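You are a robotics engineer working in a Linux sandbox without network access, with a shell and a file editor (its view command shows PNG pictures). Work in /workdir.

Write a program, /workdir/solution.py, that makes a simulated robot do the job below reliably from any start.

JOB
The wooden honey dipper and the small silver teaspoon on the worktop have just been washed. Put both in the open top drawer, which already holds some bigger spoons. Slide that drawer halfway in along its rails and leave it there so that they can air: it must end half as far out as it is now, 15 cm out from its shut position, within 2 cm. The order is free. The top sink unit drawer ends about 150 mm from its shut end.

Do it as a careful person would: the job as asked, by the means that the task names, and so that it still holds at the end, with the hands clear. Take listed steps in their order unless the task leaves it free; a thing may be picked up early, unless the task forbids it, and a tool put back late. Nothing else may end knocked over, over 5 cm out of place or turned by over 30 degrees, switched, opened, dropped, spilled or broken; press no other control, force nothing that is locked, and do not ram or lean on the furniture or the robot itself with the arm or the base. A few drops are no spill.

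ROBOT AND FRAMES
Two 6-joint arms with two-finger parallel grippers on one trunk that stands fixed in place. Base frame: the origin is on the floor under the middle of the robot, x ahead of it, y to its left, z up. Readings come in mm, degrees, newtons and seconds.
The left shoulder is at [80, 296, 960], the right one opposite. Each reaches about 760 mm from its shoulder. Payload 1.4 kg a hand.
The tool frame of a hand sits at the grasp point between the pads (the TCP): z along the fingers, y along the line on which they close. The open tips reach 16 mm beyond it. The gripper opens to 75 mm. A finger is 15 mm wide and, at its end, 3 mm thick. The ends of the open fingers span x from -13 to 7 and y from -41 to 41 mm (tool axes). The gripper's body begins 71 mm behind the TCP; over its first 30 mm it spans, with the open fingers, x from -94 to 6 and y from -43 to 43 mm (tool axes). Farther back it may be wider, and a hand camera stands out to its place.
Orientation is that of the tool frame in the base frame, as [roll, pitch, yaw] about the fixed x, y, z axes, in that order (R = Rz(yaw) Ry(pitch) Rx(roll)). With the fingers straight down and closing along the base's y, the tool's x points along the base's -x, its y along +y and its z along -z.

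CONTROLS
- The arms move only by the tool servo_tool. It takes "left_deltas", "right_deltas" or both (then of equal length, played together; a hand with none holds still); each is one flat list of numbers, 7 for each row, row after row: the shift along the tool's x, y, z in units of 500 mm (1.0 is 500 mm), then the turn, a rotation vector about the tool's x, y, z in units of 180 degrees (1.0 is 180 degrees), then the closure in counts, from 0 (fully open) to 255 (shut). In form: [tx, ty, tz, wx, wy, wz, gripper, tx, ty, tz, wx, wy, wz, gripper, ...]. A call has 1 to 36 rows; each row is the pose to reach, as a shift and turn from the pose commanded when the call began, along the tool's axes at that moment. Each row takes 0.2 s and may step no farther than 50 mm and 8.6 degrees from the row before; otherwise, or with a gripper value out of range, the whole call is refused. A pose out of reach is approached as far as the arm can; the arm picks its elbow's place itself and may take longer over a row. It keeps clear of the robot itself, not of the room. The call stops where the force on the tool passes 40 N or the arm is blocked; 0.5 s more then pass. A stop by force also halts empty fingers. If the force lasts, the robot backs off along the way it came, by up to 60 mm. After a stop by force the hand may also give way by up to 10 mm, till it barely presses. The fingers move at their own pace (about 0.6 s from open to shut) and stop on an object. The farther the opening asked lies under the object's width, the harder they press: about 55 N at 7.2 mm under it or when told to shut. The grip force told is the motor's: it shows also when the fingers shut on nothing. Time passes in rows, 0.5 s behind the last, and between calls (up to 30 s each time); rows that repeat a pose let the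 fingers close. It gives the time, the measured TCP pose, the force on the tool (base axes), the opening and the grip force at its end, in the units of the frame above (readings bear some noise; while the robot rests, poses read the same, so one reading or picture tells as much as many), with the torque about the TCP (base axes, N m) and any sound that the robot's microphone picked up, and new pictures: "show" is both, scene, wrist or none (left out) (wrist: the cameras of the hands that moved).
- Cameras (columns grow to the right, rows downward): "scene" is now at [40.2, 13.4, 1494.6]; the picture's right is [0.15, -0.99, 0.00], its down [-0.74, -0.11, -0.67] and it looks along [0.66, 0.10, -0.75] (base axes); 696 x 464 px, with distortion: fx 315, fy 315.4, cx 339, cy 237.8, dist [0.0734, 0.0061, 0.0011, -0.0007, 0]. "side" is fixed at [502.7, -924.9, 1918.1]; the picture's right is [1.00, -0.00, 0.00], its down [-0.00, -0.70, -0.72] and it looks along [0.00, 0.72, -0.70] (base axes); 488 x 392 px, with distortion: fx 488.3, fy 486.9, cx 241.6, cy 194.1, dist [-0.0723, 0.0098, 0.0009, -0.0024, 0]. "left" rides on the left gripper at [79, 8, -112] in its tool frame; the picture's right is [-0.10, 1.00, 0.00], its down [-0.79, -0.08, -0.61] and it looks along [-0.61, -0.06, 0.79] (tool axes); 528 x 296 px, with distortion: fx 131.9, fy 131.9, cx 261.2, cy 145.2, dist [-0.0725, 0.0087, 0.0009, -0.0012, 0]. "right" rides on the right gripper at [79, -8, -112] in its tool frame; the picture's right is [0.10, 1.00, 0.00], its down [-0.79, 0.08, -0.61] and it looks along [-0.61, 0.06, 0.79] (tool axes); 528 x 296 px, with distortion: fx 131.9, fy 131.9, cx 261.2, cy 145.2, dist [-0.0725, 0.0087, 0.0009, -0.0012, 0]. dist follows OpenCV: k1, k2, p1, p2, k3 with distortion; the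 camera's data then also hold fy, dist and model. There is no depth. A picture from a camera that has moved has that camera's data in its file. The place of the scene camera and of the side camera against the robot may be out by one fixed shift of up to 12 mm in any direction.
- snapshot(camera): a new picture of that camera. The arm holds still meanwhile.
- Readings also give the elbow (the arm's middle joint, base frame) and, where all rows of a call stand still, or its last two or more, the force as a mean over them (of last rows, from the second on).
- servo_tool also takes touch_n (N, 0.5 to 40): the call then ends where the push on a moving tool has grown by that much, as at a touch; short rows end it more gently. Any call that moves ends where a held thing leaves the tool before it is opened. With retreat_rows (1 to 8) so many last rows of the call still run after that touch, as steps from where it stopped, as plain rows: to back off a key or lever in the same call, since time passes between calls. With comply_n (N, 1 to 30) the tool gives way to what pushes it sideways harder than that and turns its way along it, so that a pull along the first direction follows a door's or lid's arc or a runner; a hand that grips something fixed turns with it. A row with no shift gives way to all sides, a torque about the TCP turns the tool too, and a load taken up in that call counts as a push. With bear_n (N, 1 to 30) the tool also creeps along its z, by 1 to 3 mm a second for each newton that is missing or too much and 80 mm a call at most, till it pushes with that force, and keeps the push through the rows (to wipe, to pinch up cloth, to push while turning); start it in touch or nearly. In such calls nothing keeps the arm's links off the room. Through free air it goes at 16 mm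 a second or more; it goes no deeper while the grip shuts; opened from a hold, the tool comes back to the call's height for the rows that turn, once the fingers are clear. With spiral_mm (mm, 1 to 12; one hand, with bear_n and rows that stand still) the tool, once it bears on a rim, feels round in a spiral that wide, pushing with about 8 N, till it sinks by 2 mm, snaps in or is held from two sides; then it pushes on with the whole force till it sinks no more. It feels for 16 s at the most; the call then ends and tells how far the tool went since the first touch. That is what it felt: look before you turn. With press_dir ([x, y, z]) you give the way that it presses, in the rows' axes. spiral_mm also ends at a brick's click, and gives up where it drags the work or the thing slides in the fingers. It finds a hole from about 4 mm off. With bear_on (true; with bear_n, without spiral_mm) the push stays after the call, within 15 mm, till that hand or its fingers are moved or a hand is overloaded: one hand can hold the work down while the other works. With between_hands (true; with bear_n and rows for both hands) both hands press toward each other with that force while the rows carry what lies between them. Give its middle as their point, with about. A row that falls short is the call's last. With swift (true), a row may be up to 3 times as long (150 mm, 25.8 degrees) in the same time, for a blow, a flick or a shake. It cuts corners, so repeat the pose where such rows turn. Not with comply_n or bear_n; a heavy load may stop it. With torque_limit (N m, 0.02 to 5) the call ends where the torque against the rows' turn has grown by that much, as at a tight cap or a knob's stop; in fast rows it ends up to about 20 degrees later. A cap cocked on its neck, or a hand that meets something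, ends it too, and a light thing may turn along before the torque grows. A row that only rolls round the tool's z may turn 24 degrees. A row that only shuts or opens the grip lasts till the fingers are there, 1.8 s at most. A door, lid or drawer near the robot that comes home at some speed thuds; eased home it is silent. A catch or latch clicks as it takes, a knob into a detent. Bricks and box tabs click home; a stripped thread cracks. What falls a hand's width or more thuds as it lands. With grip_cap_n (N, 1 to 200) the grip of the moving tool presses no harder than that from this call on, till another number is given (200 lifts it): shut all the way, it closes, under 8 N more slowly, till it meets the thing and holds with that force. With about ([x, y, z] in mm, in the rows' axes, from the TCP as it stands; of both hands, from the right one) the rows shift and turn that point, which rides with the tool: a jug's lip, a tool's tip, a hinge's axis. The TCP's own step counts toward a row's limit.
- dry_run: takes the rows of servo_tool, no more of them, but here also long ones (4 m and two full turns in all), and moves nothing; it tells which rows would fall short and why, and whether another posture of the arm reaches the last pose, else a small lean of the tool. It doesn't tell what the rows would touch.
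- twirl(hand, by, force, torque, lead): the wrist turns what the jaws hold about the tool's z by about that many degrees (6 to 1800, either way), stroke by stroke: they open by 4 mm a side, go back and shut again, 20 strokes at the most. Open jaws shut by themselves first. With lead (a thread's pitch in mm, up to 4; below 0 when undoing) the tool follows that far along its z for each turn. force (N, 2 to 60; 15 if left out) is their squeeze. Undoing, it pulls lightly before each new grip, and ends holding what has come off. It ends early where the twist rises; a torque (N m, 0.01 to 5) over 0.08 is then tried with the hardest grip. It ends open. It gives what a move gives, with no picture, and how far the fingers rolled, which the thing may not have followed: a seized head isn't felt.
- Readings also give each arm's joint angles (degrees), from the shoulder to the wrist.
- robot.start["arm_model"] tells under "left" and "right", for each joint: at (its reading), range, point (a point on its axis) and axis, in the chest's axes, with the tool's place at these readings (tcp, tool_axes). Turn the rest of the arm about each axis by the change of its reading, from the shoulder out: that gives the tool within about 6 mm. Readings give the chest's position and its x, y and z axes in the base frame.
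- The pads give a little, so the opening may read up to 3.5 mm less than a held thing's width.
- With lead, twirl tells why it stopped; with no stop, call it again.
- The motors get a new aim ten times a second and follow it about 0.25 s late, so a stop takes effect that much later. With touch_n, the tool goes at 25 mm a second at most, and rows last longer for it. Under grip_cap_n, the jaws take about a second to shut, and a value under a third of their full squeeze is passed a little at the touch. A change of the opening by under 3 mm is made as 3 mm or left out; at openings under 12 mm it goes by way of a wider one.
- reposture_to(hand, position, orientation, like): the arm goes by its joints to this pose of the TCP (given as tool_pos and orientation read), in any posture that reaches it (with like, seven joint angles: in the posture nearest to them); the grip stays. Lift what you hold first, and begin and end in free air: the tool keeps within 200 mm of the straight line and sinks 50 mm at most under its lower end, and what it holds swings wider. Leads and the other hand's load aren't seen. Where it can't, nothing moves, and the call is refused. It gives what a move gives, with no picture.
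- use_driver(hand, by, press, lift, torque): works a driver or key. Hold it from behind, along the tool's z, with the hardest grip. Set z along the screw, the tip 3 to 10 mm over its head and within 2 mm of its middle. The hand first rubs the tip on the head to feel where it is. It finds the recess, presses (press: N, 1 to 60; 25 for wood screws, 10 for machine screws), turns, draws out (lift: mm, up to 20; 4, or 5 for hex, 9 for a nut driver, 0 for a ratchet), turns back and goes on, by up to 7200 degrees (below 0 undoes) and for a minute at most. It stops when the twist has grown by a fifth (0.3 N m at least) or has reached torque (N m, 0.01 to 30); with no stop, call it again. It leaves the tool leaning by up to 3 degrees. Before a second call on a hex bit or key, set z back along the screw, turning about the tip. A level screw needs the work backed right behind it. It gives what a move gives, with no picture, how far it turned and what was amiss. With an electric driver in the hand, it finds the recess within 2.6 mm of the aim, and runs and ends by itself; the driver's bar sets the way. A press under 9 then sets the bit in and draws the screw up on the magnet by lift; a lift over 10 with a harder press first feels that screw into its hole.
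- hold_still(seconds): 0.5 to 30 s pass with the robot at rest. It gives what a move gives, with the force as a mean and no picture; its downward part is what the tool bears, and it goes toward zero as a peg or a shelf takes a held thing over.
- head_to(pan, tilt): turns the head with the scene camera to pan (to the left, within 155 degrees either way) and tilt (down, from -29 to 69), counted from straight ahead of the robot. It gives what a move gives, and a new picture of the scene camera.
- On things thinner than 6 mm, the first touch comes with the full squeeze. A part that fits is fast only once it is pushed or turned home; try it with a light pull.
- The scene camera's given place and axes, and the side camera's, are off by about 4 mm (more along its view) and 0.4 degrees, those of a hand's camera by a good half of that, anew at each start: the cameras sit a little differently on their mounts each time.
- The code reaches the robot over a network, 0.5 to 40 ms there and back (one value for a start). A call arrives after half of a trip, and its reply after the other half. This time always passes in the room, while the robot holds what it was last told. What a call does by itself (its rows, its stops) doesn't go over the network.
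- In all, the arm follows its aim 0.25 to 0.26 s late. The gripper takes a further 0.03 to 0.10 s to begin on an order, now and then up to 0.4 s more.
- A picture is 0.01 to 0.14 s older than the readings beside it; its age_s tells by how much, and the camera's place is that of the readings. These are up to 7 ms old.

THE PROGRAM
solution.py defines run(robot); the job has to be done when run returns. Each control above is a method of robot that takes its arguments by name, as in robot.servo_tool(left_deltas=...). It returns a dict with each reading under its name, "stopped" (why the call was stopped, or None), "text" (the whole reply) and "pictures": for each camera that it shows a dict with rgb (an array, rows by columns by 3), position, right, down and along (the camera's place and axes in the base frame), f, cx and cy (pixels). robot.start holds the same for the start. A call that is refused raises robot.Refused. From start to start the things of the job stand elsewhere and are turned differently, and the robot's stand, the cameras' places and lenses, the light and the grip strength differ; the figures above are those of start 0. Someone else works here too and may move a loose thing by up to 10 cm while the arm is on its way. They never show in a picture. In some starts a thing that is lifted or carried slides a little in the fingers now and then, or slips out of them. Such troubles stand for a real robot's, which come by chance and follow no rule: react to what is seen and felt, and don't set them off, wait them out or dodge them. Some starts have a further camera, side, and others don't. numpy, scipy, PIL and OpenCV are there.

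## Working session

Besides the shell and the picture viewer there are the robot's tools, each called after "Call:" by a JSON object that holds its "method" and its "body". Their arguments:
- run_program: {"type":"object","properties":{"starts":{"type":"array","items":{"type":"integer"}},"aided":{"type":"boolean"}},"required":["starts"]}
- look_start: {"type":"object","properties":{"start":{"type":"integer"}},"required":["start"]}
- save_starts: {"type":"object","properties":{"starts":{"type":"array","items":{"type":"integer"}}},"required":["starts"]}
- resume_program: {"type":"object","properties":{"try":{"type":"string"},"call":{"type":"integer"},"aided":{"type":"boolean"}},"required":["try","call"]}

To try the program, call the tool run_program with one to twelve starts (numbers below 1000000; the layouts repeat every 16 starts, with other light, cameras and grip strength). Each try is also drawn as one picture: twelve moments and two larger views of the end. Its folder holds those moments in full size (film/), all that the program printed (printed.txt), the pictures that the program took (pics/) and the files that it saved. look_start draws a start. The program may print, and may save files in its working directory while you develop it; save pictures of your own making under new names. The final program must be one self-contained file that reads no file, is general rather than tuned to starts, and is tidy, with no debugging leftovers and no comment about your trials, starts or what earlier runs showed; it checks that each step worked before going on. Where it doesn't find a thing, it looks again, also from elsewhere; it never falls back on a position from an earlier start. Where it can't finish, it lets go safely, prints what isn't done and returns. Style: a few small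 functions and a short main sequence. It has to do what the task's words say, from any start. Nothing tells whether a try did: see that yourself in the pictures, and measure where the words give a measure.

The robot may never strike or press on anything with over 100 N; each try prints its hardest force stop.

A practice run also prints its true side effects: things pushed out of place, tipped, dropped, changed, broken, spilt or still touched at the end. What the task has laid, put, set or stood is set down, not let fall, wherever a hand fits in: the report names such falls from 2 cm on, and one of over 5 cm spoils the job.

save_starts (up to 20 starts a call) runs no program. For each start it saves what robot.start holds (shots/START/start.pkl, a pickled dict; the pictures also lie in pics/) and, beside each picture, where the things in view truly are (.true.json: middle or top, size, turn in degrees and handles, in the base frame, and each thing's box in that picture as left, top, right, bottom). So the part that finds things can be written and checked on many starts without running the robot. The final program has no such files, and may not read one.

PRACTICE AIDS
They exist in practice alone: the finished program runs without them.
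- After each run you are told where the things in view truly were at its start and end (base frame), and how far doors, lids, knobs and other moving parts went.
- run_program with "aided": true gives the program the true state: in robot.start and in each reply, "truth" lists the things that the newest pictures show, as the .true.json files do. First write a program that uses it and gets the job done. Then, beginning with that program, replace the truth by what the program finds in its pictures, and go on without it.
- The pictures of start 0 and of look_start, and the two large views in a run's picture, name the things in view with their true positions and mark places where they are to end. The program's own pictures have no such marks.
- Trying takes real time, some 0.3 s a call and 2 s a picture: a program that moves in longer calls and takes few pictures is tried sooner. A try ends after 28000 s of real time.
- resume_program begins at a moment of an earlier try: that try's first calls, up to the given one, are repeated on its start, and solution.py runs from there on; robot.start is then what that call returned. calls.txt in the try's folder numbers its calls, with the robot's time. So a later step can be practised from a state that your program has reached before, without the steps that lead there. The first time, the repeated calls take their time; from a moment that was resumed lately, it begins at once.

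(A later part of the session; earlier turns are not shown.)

```bash
cd /workdir; cat > dev/kin.py <<'E'
import numpy as np, pickle, json, glob
from scipy.spatial.transform import Rotation as Rot
J=[0,1,3,4,5,6]
def rot(a,t):
    a=np.asarray(a,float);K=np.array([[0,-a[2],a[1]],[a[2],0,-a[0]],[-a[1],a[0],0]])
    return np.eye(3)+np.sin(t)*K+(1-np.cos(t))*K@K
class Arm:
    def __init__(s,start,hand):
        m=start['arm_model'][hand]; c=np.array(start['chest position'])
        s.q0=np.array(m['at'])[J]; s.lim=np.array(m['range'])[J]
        s.pt=np.array(m['point'])[J]+c; s.ax=np.array(m['axis'])[J]; s.ax/=np.linalg.norm(s.ax,axis=1)[:,None]
        s.p0=np.array(m['tcp'])+c; s.R0=np.array(m['tool_axes']).T
    def fk(s,q):
        R=np.eye(3);t=np.zeros(3);P=[];A=[]
        for i in range(6):
            P.append(R@s.pt[i]+t);A.append(R@s.ax[i])
            Ri=rot(s.ax[i],np.radians(q[i]-s.q0[i]))
            t=t+R@(s.pt[i]-Ri@s.pt[i]);R=R@Ri
        return R@s.p0+t,R@s.R0,np.array(P),np.array(A)
def load(n): return pickle.load(open(f'/workdir/shots/{n}/start.pkl','rb'))
def truth(n):
    T={}
    for f in glob.glob(f'/workdir/shots/{n}/pics/*.true.json'):
        for t in json.load(open(f))['things']: T[t['name']]=t
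    return T
E
cat > /tmp/a.py <<'E'
import sys;sys.path.insert(0,'/workdir/dev')
from kin import *
np.set_printoptions(precision=2,suppress=True,linewidth=150)
for n in (0,1,11):
  s=load(n)
  for h in('left','right'):
    a=Arm(s,h)
    p,R,P,A=a.fk([0,0,90,0,90,0])
    print(n,h,a.q0,p);print(R.T.ravel());print(np.c_[P,A])
E
python3 /tmp/a.py
```

```text
0 left [ 10.96   7.5  118.53  53.19  89.6   10.99] [ 565.4   299.92 1239.92]
[-0. -0. -1. -0.  1. -0.  1.  0. -0.]
[[  60.1   299.9   919.1     0.      0.     -1.  ]
 [  80.06  299.9   960.     -0.      1.      0.  ]
 [  80.15  299.86 1223.97   -0.      1.     -0.  ]
 [ 325.1   299.83 1283.92   -0.      1.     -0.  ]
 [ 399.05  299.93 1323.44    0.     -0.      1.  ]
 [ 434.41  299.85 1283.9    -1.     -0.      0.  ]]
0 right [-0.23 26.74 93.36 59.84 90.3  -0.22] [ 565.33 -300.12 1240.03]
[ 0.  0. -1.  0.  1.  0.  1. -0.  0.]
[[  60.1  -300.1   919.1     0.      0.      1.  ]
 [  80.1  -300.12  960.      0.      1.      0.  ]
 [  80.1  -300.03 1224.04    0.      1.     -0.  ]
 [ 325.08 -300.06 1283.98    0.      1.      0.  ]
 [ 399.02 -300.11 1323.5     0.     -0.     -1.  ]
 [ 434.38 -300.08 1284.06    1.     -0.      0.  ]]
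1 left [ 10.96   7.53 118.62  53.56  90.29  10.92] [ 565.14  300.22 1240.11]
[ 0.  0. -1.  0.  1. -0.  1. -0.  0.]
[[  59.8   300.2   919.2     0.      0.     -1.  ]
 [  79.76  300.2   960.1    -0.      1.      0.  ]
 [  79.81  300.18 1224.08   -0.      1.      0.  ]
 [ 324.79  300.13 1284.17   -0.      1.      0.  ]
 [ 398.79  300.2  1323.61   -0.     -0.      1.  ]
 [ 434.09  300.16 1284.18   -1.      0.     -0.  ]]
1 right [ 0.26 26.79 93.25 59.71 90.32 -0.32] [ 565.08 -299.87 1240.18]
[ 0.  0. -1.  0.  1.  0.  1.  0.  0.]
[[  59.8  -299.8   919.2     0.      0.      1.  ]
 [  79.8  -299.79  960.1     0.      1.      0.  ]
 [  79.79 -299.83 1224.14    0.      1.      0.  ]
 [ 324.77 -299.82 1284.13    0.      1.     -0.  ]
 [ 398.84 -299.81 1323.61    0.     -0.     -1.  ]
 [ 434.07 -299.83 1284.15    1.      0.      0.  ]]
11 left [-58.91   1.62 101.84  76.38  90.49 -58.7 ] [ 565.23  300.19 1240.13]
[ 0.  0. -1.  0.  1.  0.  1.  0.  0.]
[[  60.    300.1   919.3     0.      0.     -1.  ]
 [  79.96  300.11  960.2    -0.      1.      0.  ]
 [  79.99  300.07 1224.21   -0.      1.      0.  ]
 [ 324.97  300.11 1284.18   -0.      1.      0.  ]
 [ 398.98  300.12 1323.67   -0.     -0.      1.  ]
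 [ 434.27  300.12 1284.16   -1.     -0.     -0.  ]]
11 right [ 0.02 26.83 93.26 60.03 90.41 -0.26] [ 565.26 -299.82 1240.23]
[ 0.  0. -1. -0.  1.  0.  1.  0.  0.]
[[  60.   -299.9   919.3     0.      0.      1.  ]
 [  80.   -299.91  960.2    -0.      1.      0.  ]
 [  79.94 -299.85 1224.19   -0.      1.      0.  ]
 [ 324.96 -299.84 1284.23   -0.      1.      0.  ]
 [ 398.98 -299.85 1323.78    0.      0.     -1.  ]
 [ 434.26 -299.88 1284.26    1.      0.      0.  ]]
```

```bash
cd /workdir; cat >> dev/kin.py <<'E'

def ik(p,R,side):
    """side=+1 left, -1 right. returns 6 joint angles (deg) or None"""
    x,z=R[:,0],R[:,2]
    W=p-166.3*z-44*x-np.array([60,300*side,960.])
    az=np.arctan2(W[1],W[0]); er=np.array([np.cos(az),np.sin(az),0]); el=np.array([-np.sin(az),np.cos(az),0])
    link=np.arctan2(z@er,z[2])%(2*np.pi)
    d=np.sin(link)*er+np.array([0,0,np.cos(link)])
    lat=np.arcsin(np.clip(z@el,-1,1))
    P=W-74*d; r=P@er-20; h=P[2]; D=np.hypot(r,h); a,b=264.,np.hypot(245,60)
    c=(D*D-a*a-b*b)/(2*a*b)
    if abs(c)>1: return None
    e=np.arccos(c); q2=np.arctan2(r,h)-np.arctan2(b*np.sin(e),a+b*np.cos(e)); q4=e+np.arctan2(60,245)
    q5=link-q2-q4
    x0=np.cos(link)*er-np.array([0,0,np.sin(link)]); y0=np.cross(z,x0)
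    q7=np.arctan2(x@y0,x@x0)
    return np.degrees([-side*az,q2,q4,q5,np.pi/2+side*lat,-side*q7])
E
cat > /tmp/a.py <<'E'
import sys;sys.path.insert(0,'/workdir/dev')
from kin import *
np.set_printoptions(precision=2,suppress=True,linewidth=150)
s=load(0)
rng=np.random.default_rng(0)
for h,sd in(('left',1),('right',-1)):
    a=Arm(s,h)
    for i in range(4):
        q=np.array([0,30,80,20,90,0])+rng.uniform(-1,1,6)*[40,20,30,30,50,110]
        p,R,_,_=a.fk(q); print(q,ik(p,R,sd))
E
python3 /tmp/a.py
cat > dev/zoom.py <<'E'
import sys
from PIL import Image
f,x0,y0,x1,y1,k=sys.argv[1],*map(int,sys.argv[2:7])
Image.open(f).crop((x0,y0,x1,y1)).resize(((x1-x0)*k,(y1-y0)*k),Image.BICUBIC).save('/workdir/view/z.png')
E
python3 dev/zoom.py shots/8/pics/000_scene.png 180 0 640 300 3
```

```text
[ 10.96  20.79  52.46  -9.01 121.33  90.81] [ 10.96  20.81  52.48  -9.04 121.34  90.8 ]
[   8.53   39.18   82.62   46.1   121.59 -109.4 ] [   8.55   39.22   82.59   46.12  121.59 -109.37]
[ 28.59  11.34  93.78   0.54 126.32   9.12] [ 28.59  11.37  93.76   0.54 126.32   9.12]
[-16.02  26.91  51.7   -2.54 107.06  32.38] [-16.01  26.91  51.73  -2.57 107.08  32.38]
[  9.23  25.35 109.83  48.85 108.55  33.1 ] [  9.21  25.35 109.81  48.86 108.55  33.09]
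[ 15.08  25.56  58.11  33.29  92.54 -41.75] [ 15.05  25.58  58.06  33.31  92.52 -41.75]
[ -1.13  45.58 106.04  11.47  97.15 -39.19] [ -1.15  45.58 106.01  11.49  97.15 -39.2 ]
[ 7.54 23.52 73.5  43.42 62.72 27.1 ] [ 7.53 23.53 73.47 43.43 62.71 27.09]
```

View /workdir/view/z.png

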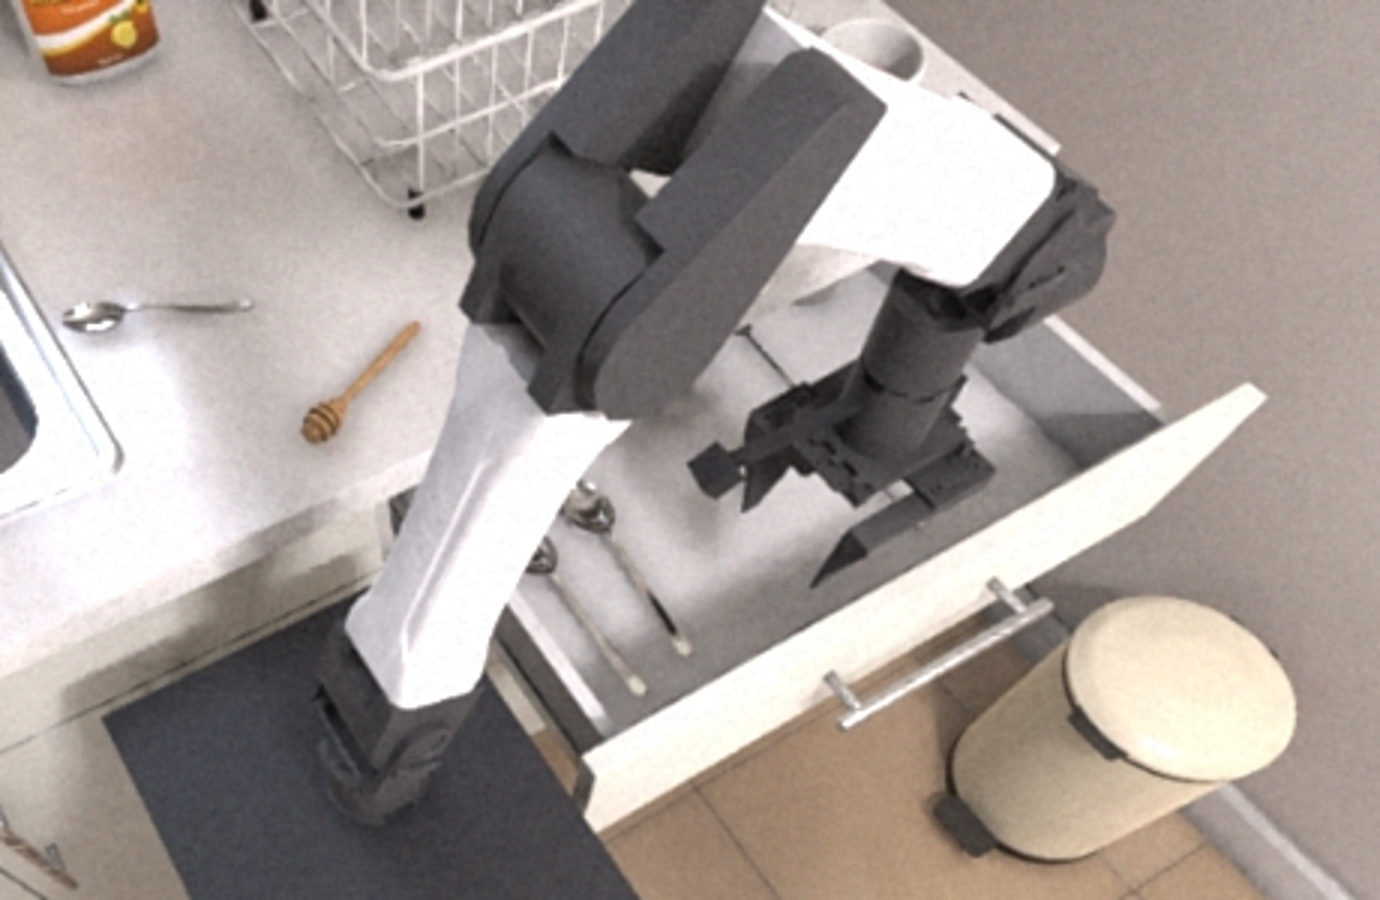

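```bash
cd /workdir; cat > dev/xlib.py <<'E'
import pickle
import numpy as np
from scipy.spatial.transform import Rotation as Rot
np.set_printoptions(precision=1,suppress=True,linewidth=170)
SIDE={'left':1,'right':-1}
LOG=[]
def keep(tag,r):
    LOG.append((tag,r)); return r
def save():
    pickle.dump(LOG,open('log.pkl','wb'))
def ik(p,R,side):
    x,z=R[:,0],R[:,2]
    W=p-166.3*z-44*x-np.array([60,300*side,960.])
    az=np.arctan2(W[1],W[0]); er=np.array([np.cos(az),np.sin(az),0]); el=np.array([-np.sin(az),np.cos(az),0])
    link=np.arctan2(z@er,z[2])%(2*np.pi)
    d=np.sin(link)*er+np.array([0,0,np.cos(link)])
    lat=np.arcsin(np.clip(z@el,-1,1))
    P=W-74*d; r=P@er-20; h=P[2]; D=np.hypot(r,h); a,b=264.,np.hypot(245,60)
    c=(D*D-a*a-b*b)/(2*a*b)
    if abs(c)>1: return None
    e=np.arccos(c); q2=np.arctan2(r,h)-np.arctan2(b*np.sin(e),a+b*np.cos(e)); q4=e+np.arctan2(60,245)
    q5=link-q2-q4
    x0=np.cos(link)*er-np.array([0,0,np.sin(link)]); y0=np.cross(z,x0)
    q7=np.arctan2(x@y0,x@x0)
    return np.degrees([-side*az,q2,q4,q5,np.pi/2+side*lat,-side*q7])
def fk(q,side):
    q=np.radians(q); az=-side*q[0]
    er=np.array([np.cos(az),np.sin(az),0]); el=np.array([-np.sin(az),np.cos(az),0]); up=np.array([0,0,1.])
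    way=lambda a: np.sin(a)*er+np.cos(a)*up
    S=np.array([60,300*side,960.])+20*er; E=S+264*way(q[1]); P=E+245*way(q[1]+q[2])+60*way(q[1]+q[2]-np.pi/2)
    link=q[1]+q[2]+q[3]; W=P+74*way(link); lat=side*(q[4]-np.pi/2)
    z=np.cos(lat)*way(link)+np.sin(lat)*el; x0=way(link+np.pi/2); y0=np.cross(z,x0)
    x=np.cos(q[5])*x0-side*np.sin(q[5])*y0
    return W+166.3*z+44*x,np.column_stack([x,np.cross(z,x),z])
def ori(az,pitch=0,roll=0):
    return Rot.from_euler('ZYX',[az,180-pitch,roll],degrees=True).as_matrix()
class Hand:
    def __init__(s,robot,name):
        s.robot,s.name,s.side=robot,name,SIDE[name]; s.read(robot.start); s.p,s.R=s.mp.copy(),s.mR.copy(); s.grip=0
    def read(s,r):
        s.r=r; n=s.name
        s.mp=np.array(r[n+'_tool_pos'],float); s.mR=Rot.from_euler('xyz',r[n+'_orientation'],degrees=True).as_matrix()
        s.q=np.array(r[n+'_joint angles'])[[0,1,3,4,5,6]]; s.f=np.array(r[n+'_ft_force']); s.w=r[n+'_gripper_width']
    def play(s,poses,tag='',**kw):
        rows=[]
        for p,R in poses:
            rows+=[*(s.R.T@(p-s.p)/500),*(Rot.from_matrix(s.R.T@R).as_rotvec()/np.pi),s.grip]
        r=s.robot.servo_tool(**{s.name+'_deltas':[float(v) for v in rows]},**kw)
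        s.read(r); s.p,s.R=poses[-1]; keep(tag,r); s.tell(tag); return r
    def tell(s,tag):
        print(tag,'t',s.r['t'],'cmd',s.p,'err',s.mp-s.p,'rot',np.degrees(Rot.from_matrix(s.mR@s.R.T).as_rotvec()),'q',s.q,'F',s.f,'w',s.w,s.r['stopped'])
    def line(s,p,R=None,step=30,hold=1,**kw):
        p=np.array(p,float); R=s.R if R is None else R
        w=Rot.from_matrix(s.R.T@R).as_rotvec()
        n=int(max(1,np.ceil(np.linalg.norm(p-s.p)/step),np.ceil(np.degrees(np.linalg.norm(w))/7)))
        poses=[(s.p+(p-s.p)*k/n,s.R@Rot.from_rotvec(w*k/n).as_matrix()) for k in range(1,n+1)]
        return s.play(poses+[poses[-1]]*hold,**kw)
    def joints(s,q,**kw):
        q0=ik(s.p,s.R,s.side); q=np.array(q,float)
        for n in range(1,35):
            poses=[fk(q0+(q-q0)*k/n,s.side) for k in range(n+1)]
            if all(np.linalg.norm(a[0]-b[0])<45 and Rot.from_matrix(a[1].T@b[1]).magnitude()<np.radians(8) for a,b in zip(poses,poses[1:])): break
        return s.play(poses[1:]+poses[-1:],**kw)
    def go(s,p,R,**kw): return s.joints(ik(np.array(p,float),R,s.side),**kw)
E
cat > dev/x1.py <<'E'
def run(robot):
    keep('start',robot.start)
    L,Rr=Hand(robot,'left'),Hand(robot,'right')
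    L.line(L.p+[0,0,130],tag='up'); print(L.r['text'])
    Rr.line(Rr.p+[0,0,130],tag='upR')
    Rr.joints([-60,-10,100,80,90,0],tag='parkR')
    L.joints([-70,-10,100,80,90,0],tag='parkL')
    r=keep('scene',robot.snapshot(camera='scene')); print(r['text'], r.keys())
    r=keep('scene2',robot.head_to(pan=0,tilt=45)); print(r['text'])
    r=keep('scene3',robot.head_to(pan=25,tilt=55))
    print(robot.dry_run(left_deltas=[0,0,0.05,0,0,0,0, -2,0,0,0,0,0,0]))
    L.go([500,200,1060],ori(0,20),tag='look1',show='both')
    L.go([560,150,1000],ori(-20,30),tag='look2',show='both')
    L.go([580,100,970],ori(-35,35),tag='look3',show='both')
    L.go([505,250,1000],ori(-85,10),tag='look4',show='both')
    L.grip=150
    L.go([505,250,960],ori(-85,10),tag='look5',show='both')
    L.go([480,250,1000],ori(95,10),tag='look6',show='both')
    L.go([520,0,1000],ori(-35,30),tag='look7',show='both')
    save()
E
cat dev/xlib.py dev/x1.py > solution.py; python3 - <<'E'
import sys; sys.path.insert(0,'/workdir/dev')
from xlib import *
print(ori(0,0)); print(ori(0,30))
for p,R in [([500,200,1060],ori(0,20)),([560,150,1000],ori(-20,30)),([580,100,970],ori(-35,35)),([505,250,1000],ori(-85,10)),([505,250,960],ori(-85,10)),([480,250,1000],ori(95,10)),([520,0,1000],ori(-35,30))]:
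    q=ik(np.array(p,float),R,1); print(q, None if q is None else fk(q,1)[0])
print(fk([-70,-10,100,80,90,0],1),fk([-60,-10,100,80,90,0],-1))
E
```

```text
[[-1.  0.  0.]
 [ 0.  1.  0.]
 [-0.  0. -1.]]
[[-0.9  0.   0.5]
 [ 0.   1.   0. ]
 [-0.5  0.  -0.9]]
None None
[16.4 42.9 43.1 64.  88.2 -3.1] [ 560.  150. 1000.]
[ 19.4  46.4  45.7  53.9  81.1 -12.9] [580. 100. 970.]
[  8.2  51.5  23.6 102.6  80.3 -76.6] [ 505.  250. 1000.]
[  8.2  43.4  48.1  86.2  80.3 -76.6] [505. 250. 960.]
[  4.9  37.9  48.   95.8  99.9 100. ] [ 480.  250. 1000.]
None None
(array([ 134.4,  504.4, 1035.7]), array([[-0.3, -0.9,  0.1],
       [-0.9,  0.3,  0.2],
       [-0.2,  0. , -1. ]])) (array([ 168.8, -488.4, 1035.7]), array([[-0.5,  0.9,  0.1],
       [ 0.9,  0.5, -0.2],
       [-0.2,  0. , -1. ]]))
```

```bash
cd /workdir; python3 - <<'E'
import re
s=open('dev/x1.py').read()
s=s.replace("[500,200,1060],ori(0,20)","[480,200,1040],ori(0,30)").replace("[505,250,1000],ori(-85,10)","[470,250,980],ori(-85,0)").replace("[505,250,960],ori(-85,10)","[500,250,950],ori(-85,0)").replace("[480,250,1000],ori(95,10)","[480,250,980],ori(95,0)").replace("[520,0,1000],ori(-35,30)","[500,20,980],ori(-35,35)")
open('dev/x1.py','w').write(s)
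import sys; sys.path.insert(0,'/workdir/dev')
from xlib import *
for m in re.findall(r"L.go\((.*?\)),tag",s):
    p,R=eval(m); print(m,ik(np.array(p,float),R,1))
E
cat dev/xlib.py dev/x1.py > solution.py
```

```text
[480,200,1040],ori(0,30) [14.9 19.3 70.3 61.2 97.4 13. ]
[560,150,1000],ori(-20,30) [16.4 42.9 43.1 64.  88.2 -3.1]
[580,100,970],ori(-35,35) [ 19.4  46.4  45.7  53.9  81.1 -12.9]
[470,250,980],ori(-85,0) [ 12.8  36.4  56.4  87.2  90.  -72.2]
[500,250,950],ori(-85,0) [ 11.9  44.5  49.7  85.8  90.  -73.1]
[480,250,980],ori(95,0) [ 0.8 33.9 60.4 85.7 90.  95.8]
[500,20,980],ori(-35,35) [32.1 34.3 64.  46.7 88.4 -2.3]
```

Call:
{"method": "run_program", "body": {"starts": [0], "aided": true}}

```text
start 0: the program ran to its end; ended at 30 s after 15 calls; force stops 0; side effects: none; picture: runs/003_start0/film.png
truly, at the start (base frame, mm): honey dipper middle [616.0, 77.0, 922.0], turned 139.0 degrees; top sink unit drawer inside top [756.0, -62.0, 768.0], turned -45.0 degrees; teaspoon middle [511.0, 252.0, 917.0], turned 95.0 degrees; top sink unit drawer middle [709.0, -109.0, 787.0], slid to 300.0 (shut 0.0, open 475.0); spoon middle [537.0, 0.0, 776.0], turned 48.0 degrees; spoon middle [587.0, -35.0, 776.0], turned 43.0 degrees
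truly, at the end (base frame, mm): honey dipper middle [616.0, 77.0, 922.0], turned 139.0 degrees; top sink unit drawer inside top [756.0, -62.0, 768.0], turned -45.0 degrees; teaspoon middle [511.0, 252.0, 917.0], turned 95.0 degrees; top sink unit drawer middle [709.0, -109.0, 787.0], slid to 300.0 (shut 0.0, open 475.0); spoon middle [537.0, 0.0, 776.0], turned 48.0 degrees; spoon middle [587.0, -35.0, 776.0], turned 43.0 degrees; bar spoon middle [792.0, -170.0, 771.0], turned 44.0 degrees
truly, parts that move: top sink unit drawer slides from 0 (shut) to 475 (open) mm: 300 at the start, 300 to 300 on the way, 300 at the end
 79.9, 90.2, 0.2]
left_elbow: [52.2, 277.0, 1219.8]
right_tool_pos: [168.9, -488.0, 1030.3]
right_orientation: [-179.9, 9.7, 120.2]
right_ft_force: [2.4, -1.8, 1.6]
right_ft_torque: [0.02, 0.0, -0.05]
right_gripper_width: 75.0
right_finger_force: 0.1
right_joint angles: [-59.9, -10.0, 0.0, 101.3, 79.1, 90.1, 0.0]
right_elbow: [46.9, -277.1, 1219.9]
chest position: [0.1, -0.1, 960.0]
chest axes: [[1.0, 0.0, 0.0], [0.0, 1.0, 0.0], [0.0, 0.0, 1.0]]
head pan, tilt: [0.1, 45.0]
{'stopped': None, 'text': 'left hand would fall short: row 2 (row 2: joint 4 at its end (1 is at the shoulder); short by 838.0 mm and 0.0 degrees; no clear posture reaches the last pose from here)', 'left hand would fall short': 'row 2 (row 2: joint 4 at its end (1 is at the shoulder); short by 838.0 mm and 0.0 degrees; no clear posture reaches the last pose from here)', 'truth': [{'name': 'honey dipper', 'centre': [616.0, 77.0, 922.0], 'size': [140.0, 24.0, 24.0], 'yaw': 139.0, 'tilt': 0, 'foot_top_z': [910.0, 934.0]}, {'name': 'top sink unit drawer inside', 'top': [756.0, -62.0, 768.0], 'size': [513.0, 486.0], 'yaw': -45.0}, {'name': 'teaspoon', 'centre': [511.0, 252.0, 917.0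], 'size': [140.0, 29.0, 14.0], 'yaw': 95.0, 'tilt': 0, 'foot_top_z': [910.0, 924.0], 'handles': [[512.0, 232.0, 917.0]]}, {'name': 'top sink unit drawer', 'centre': [709.0, -109.0, 787.0], 'handles': [[536.0, -282.0, 805.0]], 'moves': 'slides', 'axis': [-0.71, -0.71, 0.0], 'now': 300.0, 'shut_open': [0.0, 475.0]}], 'pictures': {}}
look1 t 14.7 cmd [ 480.  200. 1040.] err [-4.5  1.3  3.5] rot [-0.2  0.2 -0.2] q [14.8 18.6 70.5 61.9 97.  12.8] F [ 0.1 -0.2  0.9] w 75.0 None
look2 t 16.0 cmd [ 560.  150. 1000.] err [-0.8  2.6 -0.1] rot [ 0.2 -0.1  0.5] q [16.3 42.4 44.  63.7 88.6 -2.9] F [-4.   2.3 -3.3] w 75.0 None
look3 t 17.2 cmd [580. 100. 970.] err [0.6 3.5 6.4] rot [ 0.1 -0.4  0.6] q [ 19.1  46.   45.   54.6  81.5 -12.7] F [-6.2  2.3 -1.4] w 75.0 None
look4 t 19.6 cmd [470. 250. 980.] err [13.2 -5.1 -4.3] rot [-0.9 -2.3  0.1] q [ 12.9  37.4  55.6  84.5  89.6 -72. ] F [ 5.5 -1.5  0.5] w 75.0 None
look5 t 20.5 cmd [500. 250. 950.] err [13.4 -5.   3.3] rot [-0.8 -3.4  0.2] q [ 12.2  44.6  48.6  83.3  90.  -72.5] F [-6.1  0.4 -2.9] w 30.9 None
look6 t 25.9 cmd [480. 250. 980.] err [ 3.7 -0.7 -3.5] rot [ 0.  -0.4 -0.5] q [ 1.  34.4 60.5 84.6 90.  95.5] F [5.2 0.  0.5] w 30.9 None
look7 t 30.0 cmd [500.  20. 980.] err [-0.7  1.5 -3.9] rot [0.4 0.7 0.5] q [32.1 34.6 64.1 47.1 88.6 -1.9] F [-2.6  1.9 -1.2] w 30.9 None
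```

```bash
cd /workdir; ls -R runs/003_start0 | head -70; head -40 runs/003_start0/printed.txt; cat runs/003_start0/calls.txt | cut -c1-200
```

```text
runs/003_start0:
calls.txt
film
film.png
log.pkl
pics
printed.txt
solution.py

runs/003_start0/film:
00_0s.png
01_6s.png
02_8s.png
03_10s.png
04_11s.png
05_15s.png
06_17s.png
07_20s.png
08_21s.png
09_26s.png
10_30s.png
11_30s.png

runs/003_start0/pics:
000_left.json
000_left.png
000_right.json
000_right.png
000_scene.json
000_scene.png
000_side.json
000_side.png
006_scene.json
006_scene.png
007_scene.json
007_scene.png
008_scene.json
008_scene.png
010_left.json
010_left.png
010_scene.json
010_scene.png
011_left.json
011_left.png
011_scene.json
011_scene.png
012_left.json
012_left.png
012_scene.json
012_scene.png
013_left.json
013_left.png
013_scene.json
013_scene.png
014_left.json
014_left.png
014_scene.json
014_scene.png
015_left.json
015_left.png
015_scene.json
015_scene.png
016_left.json
016_left.png
016_scene.json
016_scene.png
up t 1.8 cmd [ 301.5  243.5 1015.4] err [ 1.5  1.3 -4.2] rot [-0.   0.4  0.1] q [10.7  4.3 93.  82.4 89.6 10.8] F [-0.5  0.9 -0.3] w 75.0 None
t: 1.8
left_tool_pos: [303.0, 244.8, 1011.2]
left_orientation: [-179.5, 0.3, -179.9]
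left_ft_force: [-0.5, 0.9, -0.3]
left_ft_torque: [0.02, -0.06, 0.01]
left_gripper_width: 75.0
left_finger_force: 0.0
left_joint angles: [10.7, 4.3, 0.0, 93.0, 82.4, 89.6, 10.8]
left_elbow: [99.0, 293.0, 1223.0]
right_tool_pos: [397.3, -302.5, 884.5]
right_orientation: [-179.7, 0.1, 180.0]
right_ft_force: [0.2, 1.0, -0.5]
right_ft_torque: [0.0, -0.01, 0.03]
right_gripper_width: 75.0
right_finger_force: 0.0
right_joint angles: [-0.3, 26.7, 0.0, 93.4, 59.8, 90.3, -0.2]
right_elbow: [198.9, -301.0, 1196.1]
left joints allow a turn about the tool's z of: [130.0, -110.0]
chest position: [0.1, -0.1, 960.0]
chest axes: [[1.0, 0.0, 0.0], [0.0, 1.0, 0.0], [0.0, 0.0, 1.0]]
head pan, tilt: [8.8, 48.3]
upR t 3.3 cmd [ 397.3 -302.2 1014.5] err [-0.2 -0.4 -3.6] rot [-0.  -0.5  0. ] q [-0.2 25.1 66.6 87.7 90.3 -0.2] F [-6.  -0.5 -3.2] w 75.0 None
parkR t 5.8 cmd [ 168.8 -488.4 1035.7] err [ 0.   0.3 -5.3] rot [0.2 0.2 0.1] q [-59.9 -10.  101.3  79.1  90.1   0. ] F [ 0.9 -0.4  0.1] w 75.0 None
parkL t 8.4 cmd [ 134.4  504.4 1035.7] err [ 0.1  0.6 -0.6] rot [-0.1  0.1  0.1] q [-69.9  -9.7  99.9  79.9  90.2   0.2] F [1.  0.3 0. ] w 75.0 None
taken dict_keys(['stopped', 'text', 'taken', 'truth', 'pictures'])
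t: 9.6
left_tool_pos: [134.6, 505.0, 1035.1]
left_orientation: [179.9, 9.9, -109.9]
left_ft_force: [0.6, 1.6, 1.4]
left_ft_torque: [0.03, 0.0, 0.0]
left_gripper_width: 75.0
left_finger_force: 0.0
left_joint angles: [-69.9, -9.7, 0.0, 99.9, 79.9, 90.2, 0.2]
left_elbow: [52.2, 277.0, 1219.8]
right_tool_pos: [168.9, -488.0, 1030.3]
right_orientation: [-179.9, 9.7, 120.2]
right_ft_force: [2.4, -1.8, 1.6]
right_ft_torque: [0.02, 0.0, -0.05]
right_gripper_width: 75.0
1 1.8 s servo_tool
2 3.3 s servo_tool
3 5.8 s servo_tool
4 8.4 s servo_tool
5 8.4 s snapshot
6 9.6 s head_to
7 10.9 s head_to
8 10.9 s dry_run
9 14.7 s servo_tool
10 16.0 s servo_tool
11 17.2 s servo_tool
12 19.6 s servo_tool
13 20.5 s servo_tool
14 25.9 s servo_tool
15 30.0 s servo_tool
```

View /workdir/runs/003_start0/film.png

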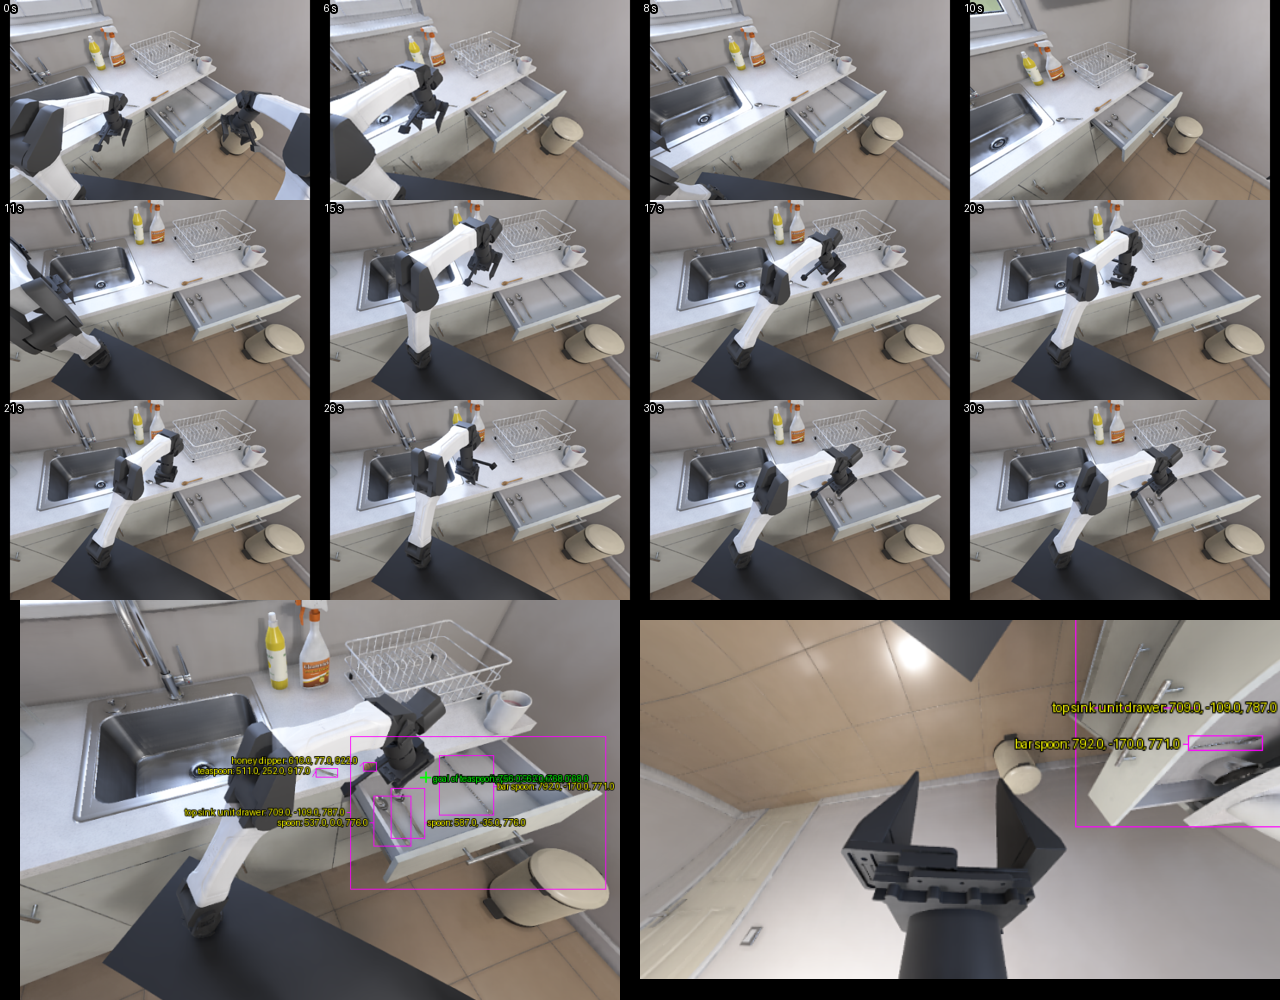

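```bash
cd /workdir; cat > dev/cam.py <<'E'
import numpy as np, cv2, pickle
from PIL import Image
def Kmat(c): return np.array([[c['f'],0,c['cx']],[0,c.get('fy',c['f']),c['cy']],[0,0,1.]])
def axes(c): return np.array([c['right'],c['down'],c['along']],float)
def proj(c,P):
    P=np.asarray(P,float); Q=(P-c['position'])@axes(c).T
    x,y=Q[...,0]/Q[...,2],Q[...,1]/Q[...,2]; k1,k2,p1,p2,k3=c.get('dist',[0]*5); r=x*x+y*y; g=1+r*(k1+r*(k2+r*k3))
    return np.stack([c['f']*(x*g+2*p1*x*y+p2*(r+2*x*x))+c['cx'],c.get('fy',c['f'])*(y*g+p1*(r+2*y*y)+2*p2*x*y)+c['cy']],-1)
def ray(c,uv):
    uv=np.asarray(uv,float).reshape(-1,1,2)
    n=cv2.undistortPointsIter(uv,Kmat(c),np.array(c.get('dist',[0]*5),float),None,None,(3,50,1e-9)).reshape(-1,2)
    d=np.c_[n,np.ones(len(n))]@axes(c); return d/np.linalg.norm(d,axis=1)[:,None]
def hit(c,uv,z):
    d=ray(c,uv); return c['position']+d*((z-c['position'][2])/d[:,2])[:,None]
def mont(ims,cols,path):
    h=max(i.shape[0] for i in ims); w=max(i.shape[1] for i in ims); rows=-(-len(ims)//cols)
    M=np.zeros((h*rows,w*cols,3),np.uint8)
    for k,i in enumerate(ims):
        if i.ndim==2: i=np.dstack([i]*3)
        M[k//cols*h:k//cols*h+i.shape[0],k%cols*w:k%cols*w+i.shape[1]]=i
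    Image.fromarray(M).save(path)
E
cat > /tmp/a.py <<'E'
import sys;sys.path.insert(0,'/workdir/dev')
from cam import *
L=pickle.load(open('/workdir/runs/003_start0/log.pkl','rb'))
ims=[]
for tag,r in L:
    if tag.startswith('look') and tag!='look7':
        c=r['pictures']['left']; im=np.ascontiguousarray(c['rgb']).copy()
        for t in r['truth']:
            if t['name'] in('teaspoon','honey dipper','spoon'):
                a=np.radians(t['yaw']); d=np.array([np.cos(a),np.sin(a),0])*t['size'][0]/2
                p=proj(c,[t['centre']-d,t['centre']+d])
                cv2.line(im,tuple(p[0].astype(int)),tuple(p[1].astype(int)),(255,0,0),1)
        ims.append(cv2.resize(im,None,fx=1.4,fy=1.4,interpolation=cv2.INTER_CUBIC))
print(r['truth'])
mont(ims,2,'/workdir/view/z.png')
E
python3 /tmp/a.py
```

```text
[{'name': 'honey dipper', 'centre': [616.0, 77.0, 922.0], 'size': [140.0, 24.0, 24.0], 'yaw': 139.0, 'tilt': 0, 'foot_top_z': [910.0, 934.0]}, {'name': 'top sink unit drawer inside', 'top': [756.0, -62.0, 768.0], 'size': [513.0, 486.0], 'yaw': -45.0}, {'name': 'teaspoon', 'centre': [511.0, 252.0, 917.0], 'size': [140.0, 29.0, 14.0], 'yaw': 95.0, 'tilt': 0, 'foot_top_z': [910.0, 924.0], 'handles': [[512.0, 232.0, 917.0]]}, {'name': 'top sink unit drawer', 'centre': [709.0, -109.0, 787.0], 'handles': [[536.0, -282.0, 805.0]], 'moves': 'slides', 'axis': [-0.71, -0.71, 0.0], 'now': 300.0, 'shut_open': [0.0, 475.0]}, {'name': 'spoon', 'centre': [537.0, 0.0, 776.0], 'size': [189.0, 39.0, 18.0], 'yaw': 48.0, 'tilt': 0, 'foot_top_z': [767.0, 785.0], 'handles': [[520.0, -20.0, 776.0]]}, {'name': 'spoon', 'centre': [587.0, -35.0, 776.0], 'size': [189.0, 39.0, 18.0], 'yaw': 43.0, 'tilt': 0, 'foot_top_z': [767.0, 785.0], 'handles': [[568.0, -53.0, 776.0]]}, {'name': 'bar spoon',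 'centre': [792.0, -170.0, 771.0], 'size': [290.0, 24.0, 7.0], 'yaw': 44.0, 'tilt': 0, 'foot_top_z': [767.0, 775.0], 'handles': [[761.0, -200.0, 770.0]]}]
```

View /workdir/view/z.png

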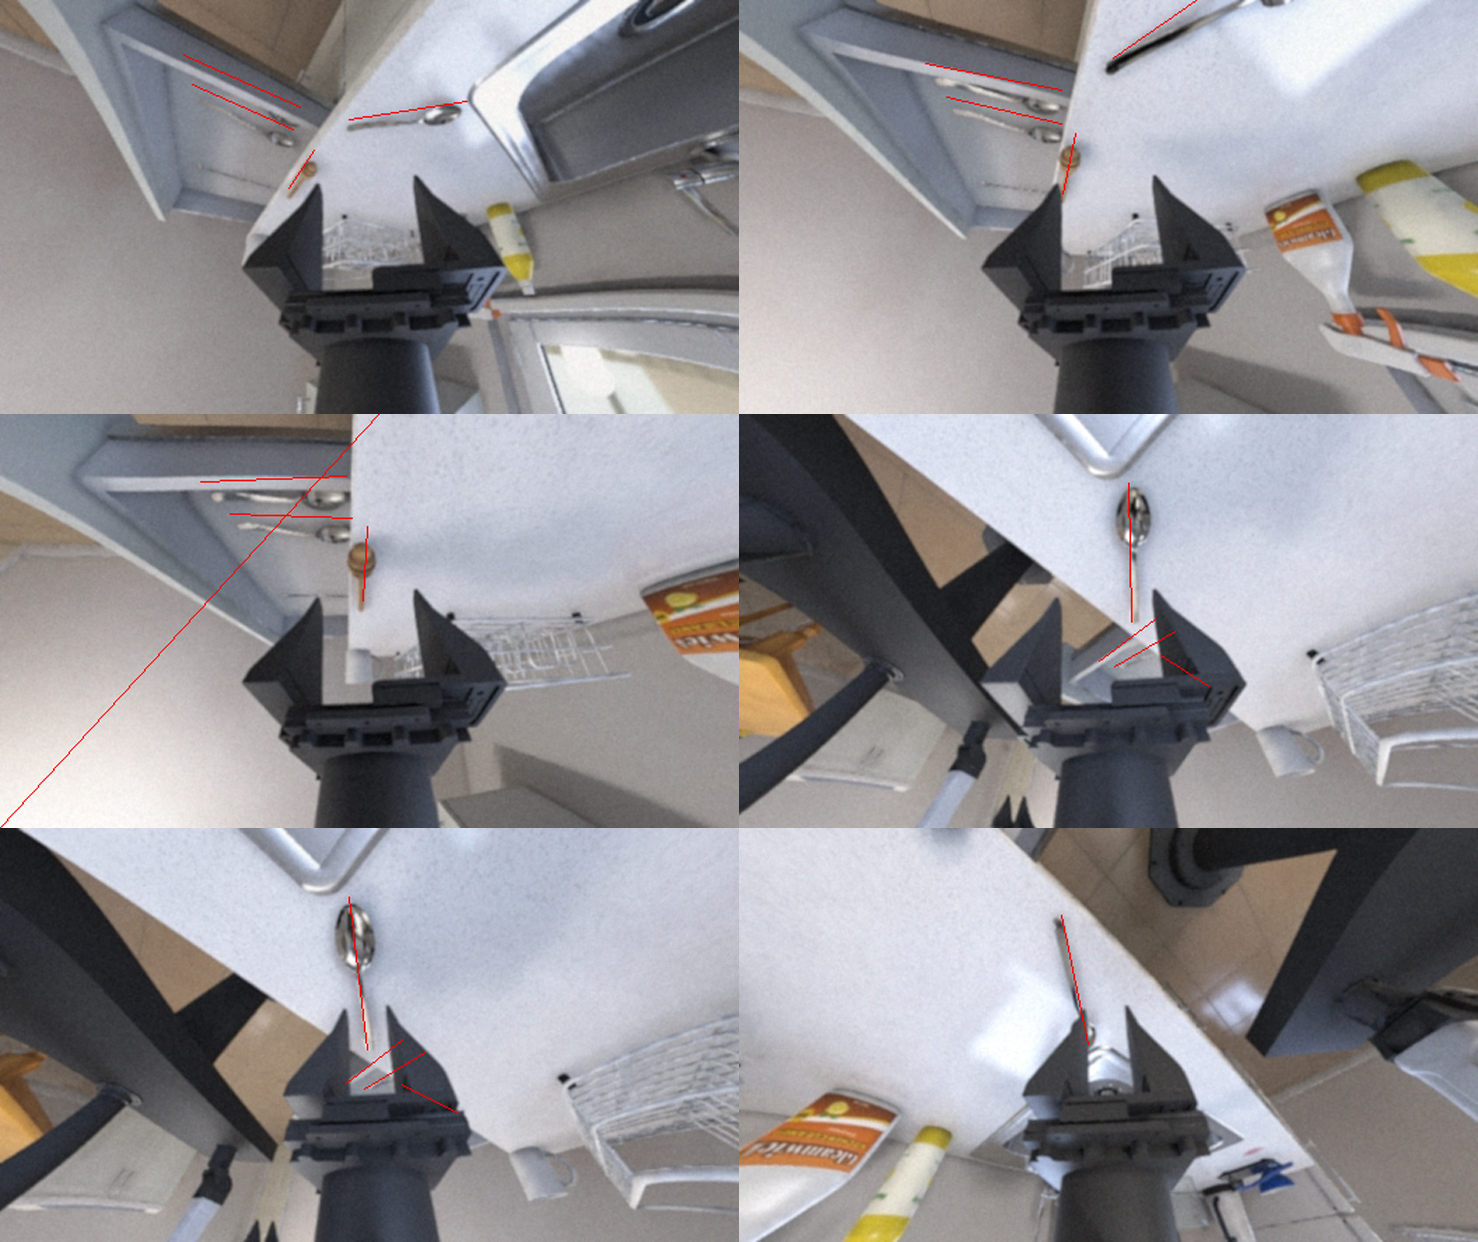

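```bash
cd /workdir; cat > dev/x2.py <<'E'
def run(robot):
    keep('start',robot.start)
    T={t['name']:t for t in robot.start['truth']}
    d=T['top sink unit drawer']; O=np.array(d['handles'][0]); O[2]=0
    yaw=T['top sink unit drawer inside']['yaw']; K=Rot.from_euler('z',yaw,degrees=True).as_matrix()
    W=lambda u,v,z: O+K@[u,v,z]
    L,Rr=Hand(robot,'left'),Hand(robot,'right')
    L.line([L.p[0],L.p[1],1015],tag='up')
    Rr.line(Rr.p+[0,0,130],tag='upR')
    Rr.joints([-60,-10,100,80,90,0],tag='parkR')
    L.joints([-90,-30,80,85,90,0],tag='parkL')
    def head(P,tag):
        v=P-[0,0,1500]; keep(tag,robot.head_to(pan=float(np.degrees(np.arctan2(v[1],v[0]))),tilt=float(min(69,np.degrees(np.arctan2(-v[2],np.hypot(*v[:2])))))))
    head(W(-100,300,880),'s1')
    head(W(0,50,830),'s2')
    head(W(-300,450,910),'s3')
    if yaw>-20:
        L.joints([10,10,80,85,90,0],tag='mid')
        L.joints([45,30,50,80,90,0],tag='parkL2')
        head(W(-200,400,910),'s4')
    head(W(-100,300,880),'s5')
    rng=np.random.default_rng(int(abs(robot.start['left_tool_pos'][0])*10))
    n=0
    while n<14:
        p=W(rng.uniform(-380,-60),rng.uniform(150,470),rng.uniform(965,1010))
        az=np.degrees(np.arctan2(p[1]-300,p[0]-60))
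        R=ori(az+rng.uniform(-100,100),rng.uniform(-10,45),rng.uniform(-12,12))
        q=ik(p,R,1)
        if q is None or abs(q[3])>86 or abs(q[5])>112 or q[2]<25 or np.hypot(p[0]-60,p[1]-300)<230: continue
        L.line(L.p+[0,0,20],R=None) if ik(L.p+[0,0,20],L.R,1) is not None and abs(ik(L.p+[0,0,20],L.R,1)[3])<86 else 0
        q0=ik(L.p,L.R,1)
        if min(fk(q0+(q-q0)*k/10,1)[0][2] for k in range(11))<960: 
            L.joints([q0[0],15,75,70,90,q0[5]]); L.joints([q[0],15,75,70,90,q[5]])
        L.joints(q,tag=f'w{n}',show='wrist'); n+=1
    save()
E
cat dev/xlib.py dev/x2.py > solution.py; python3 - <<'E'
import sys; sys.path.insert(0,'/workdir/dev')
from xlib import *
for q in ([-90,-30,80,85,90,0],[10,10,80,85,90,0],[45,30,50,80,90,0],[0,15,75,70,90,0]): print(fk(q,1)[0])
E
```

```text
[  60.   475.9 1191. ]
[ 343.6  250.  1036.8]
[ 359.6    0.4 1049.4]
[ 434.2  300.  1034.1]
```

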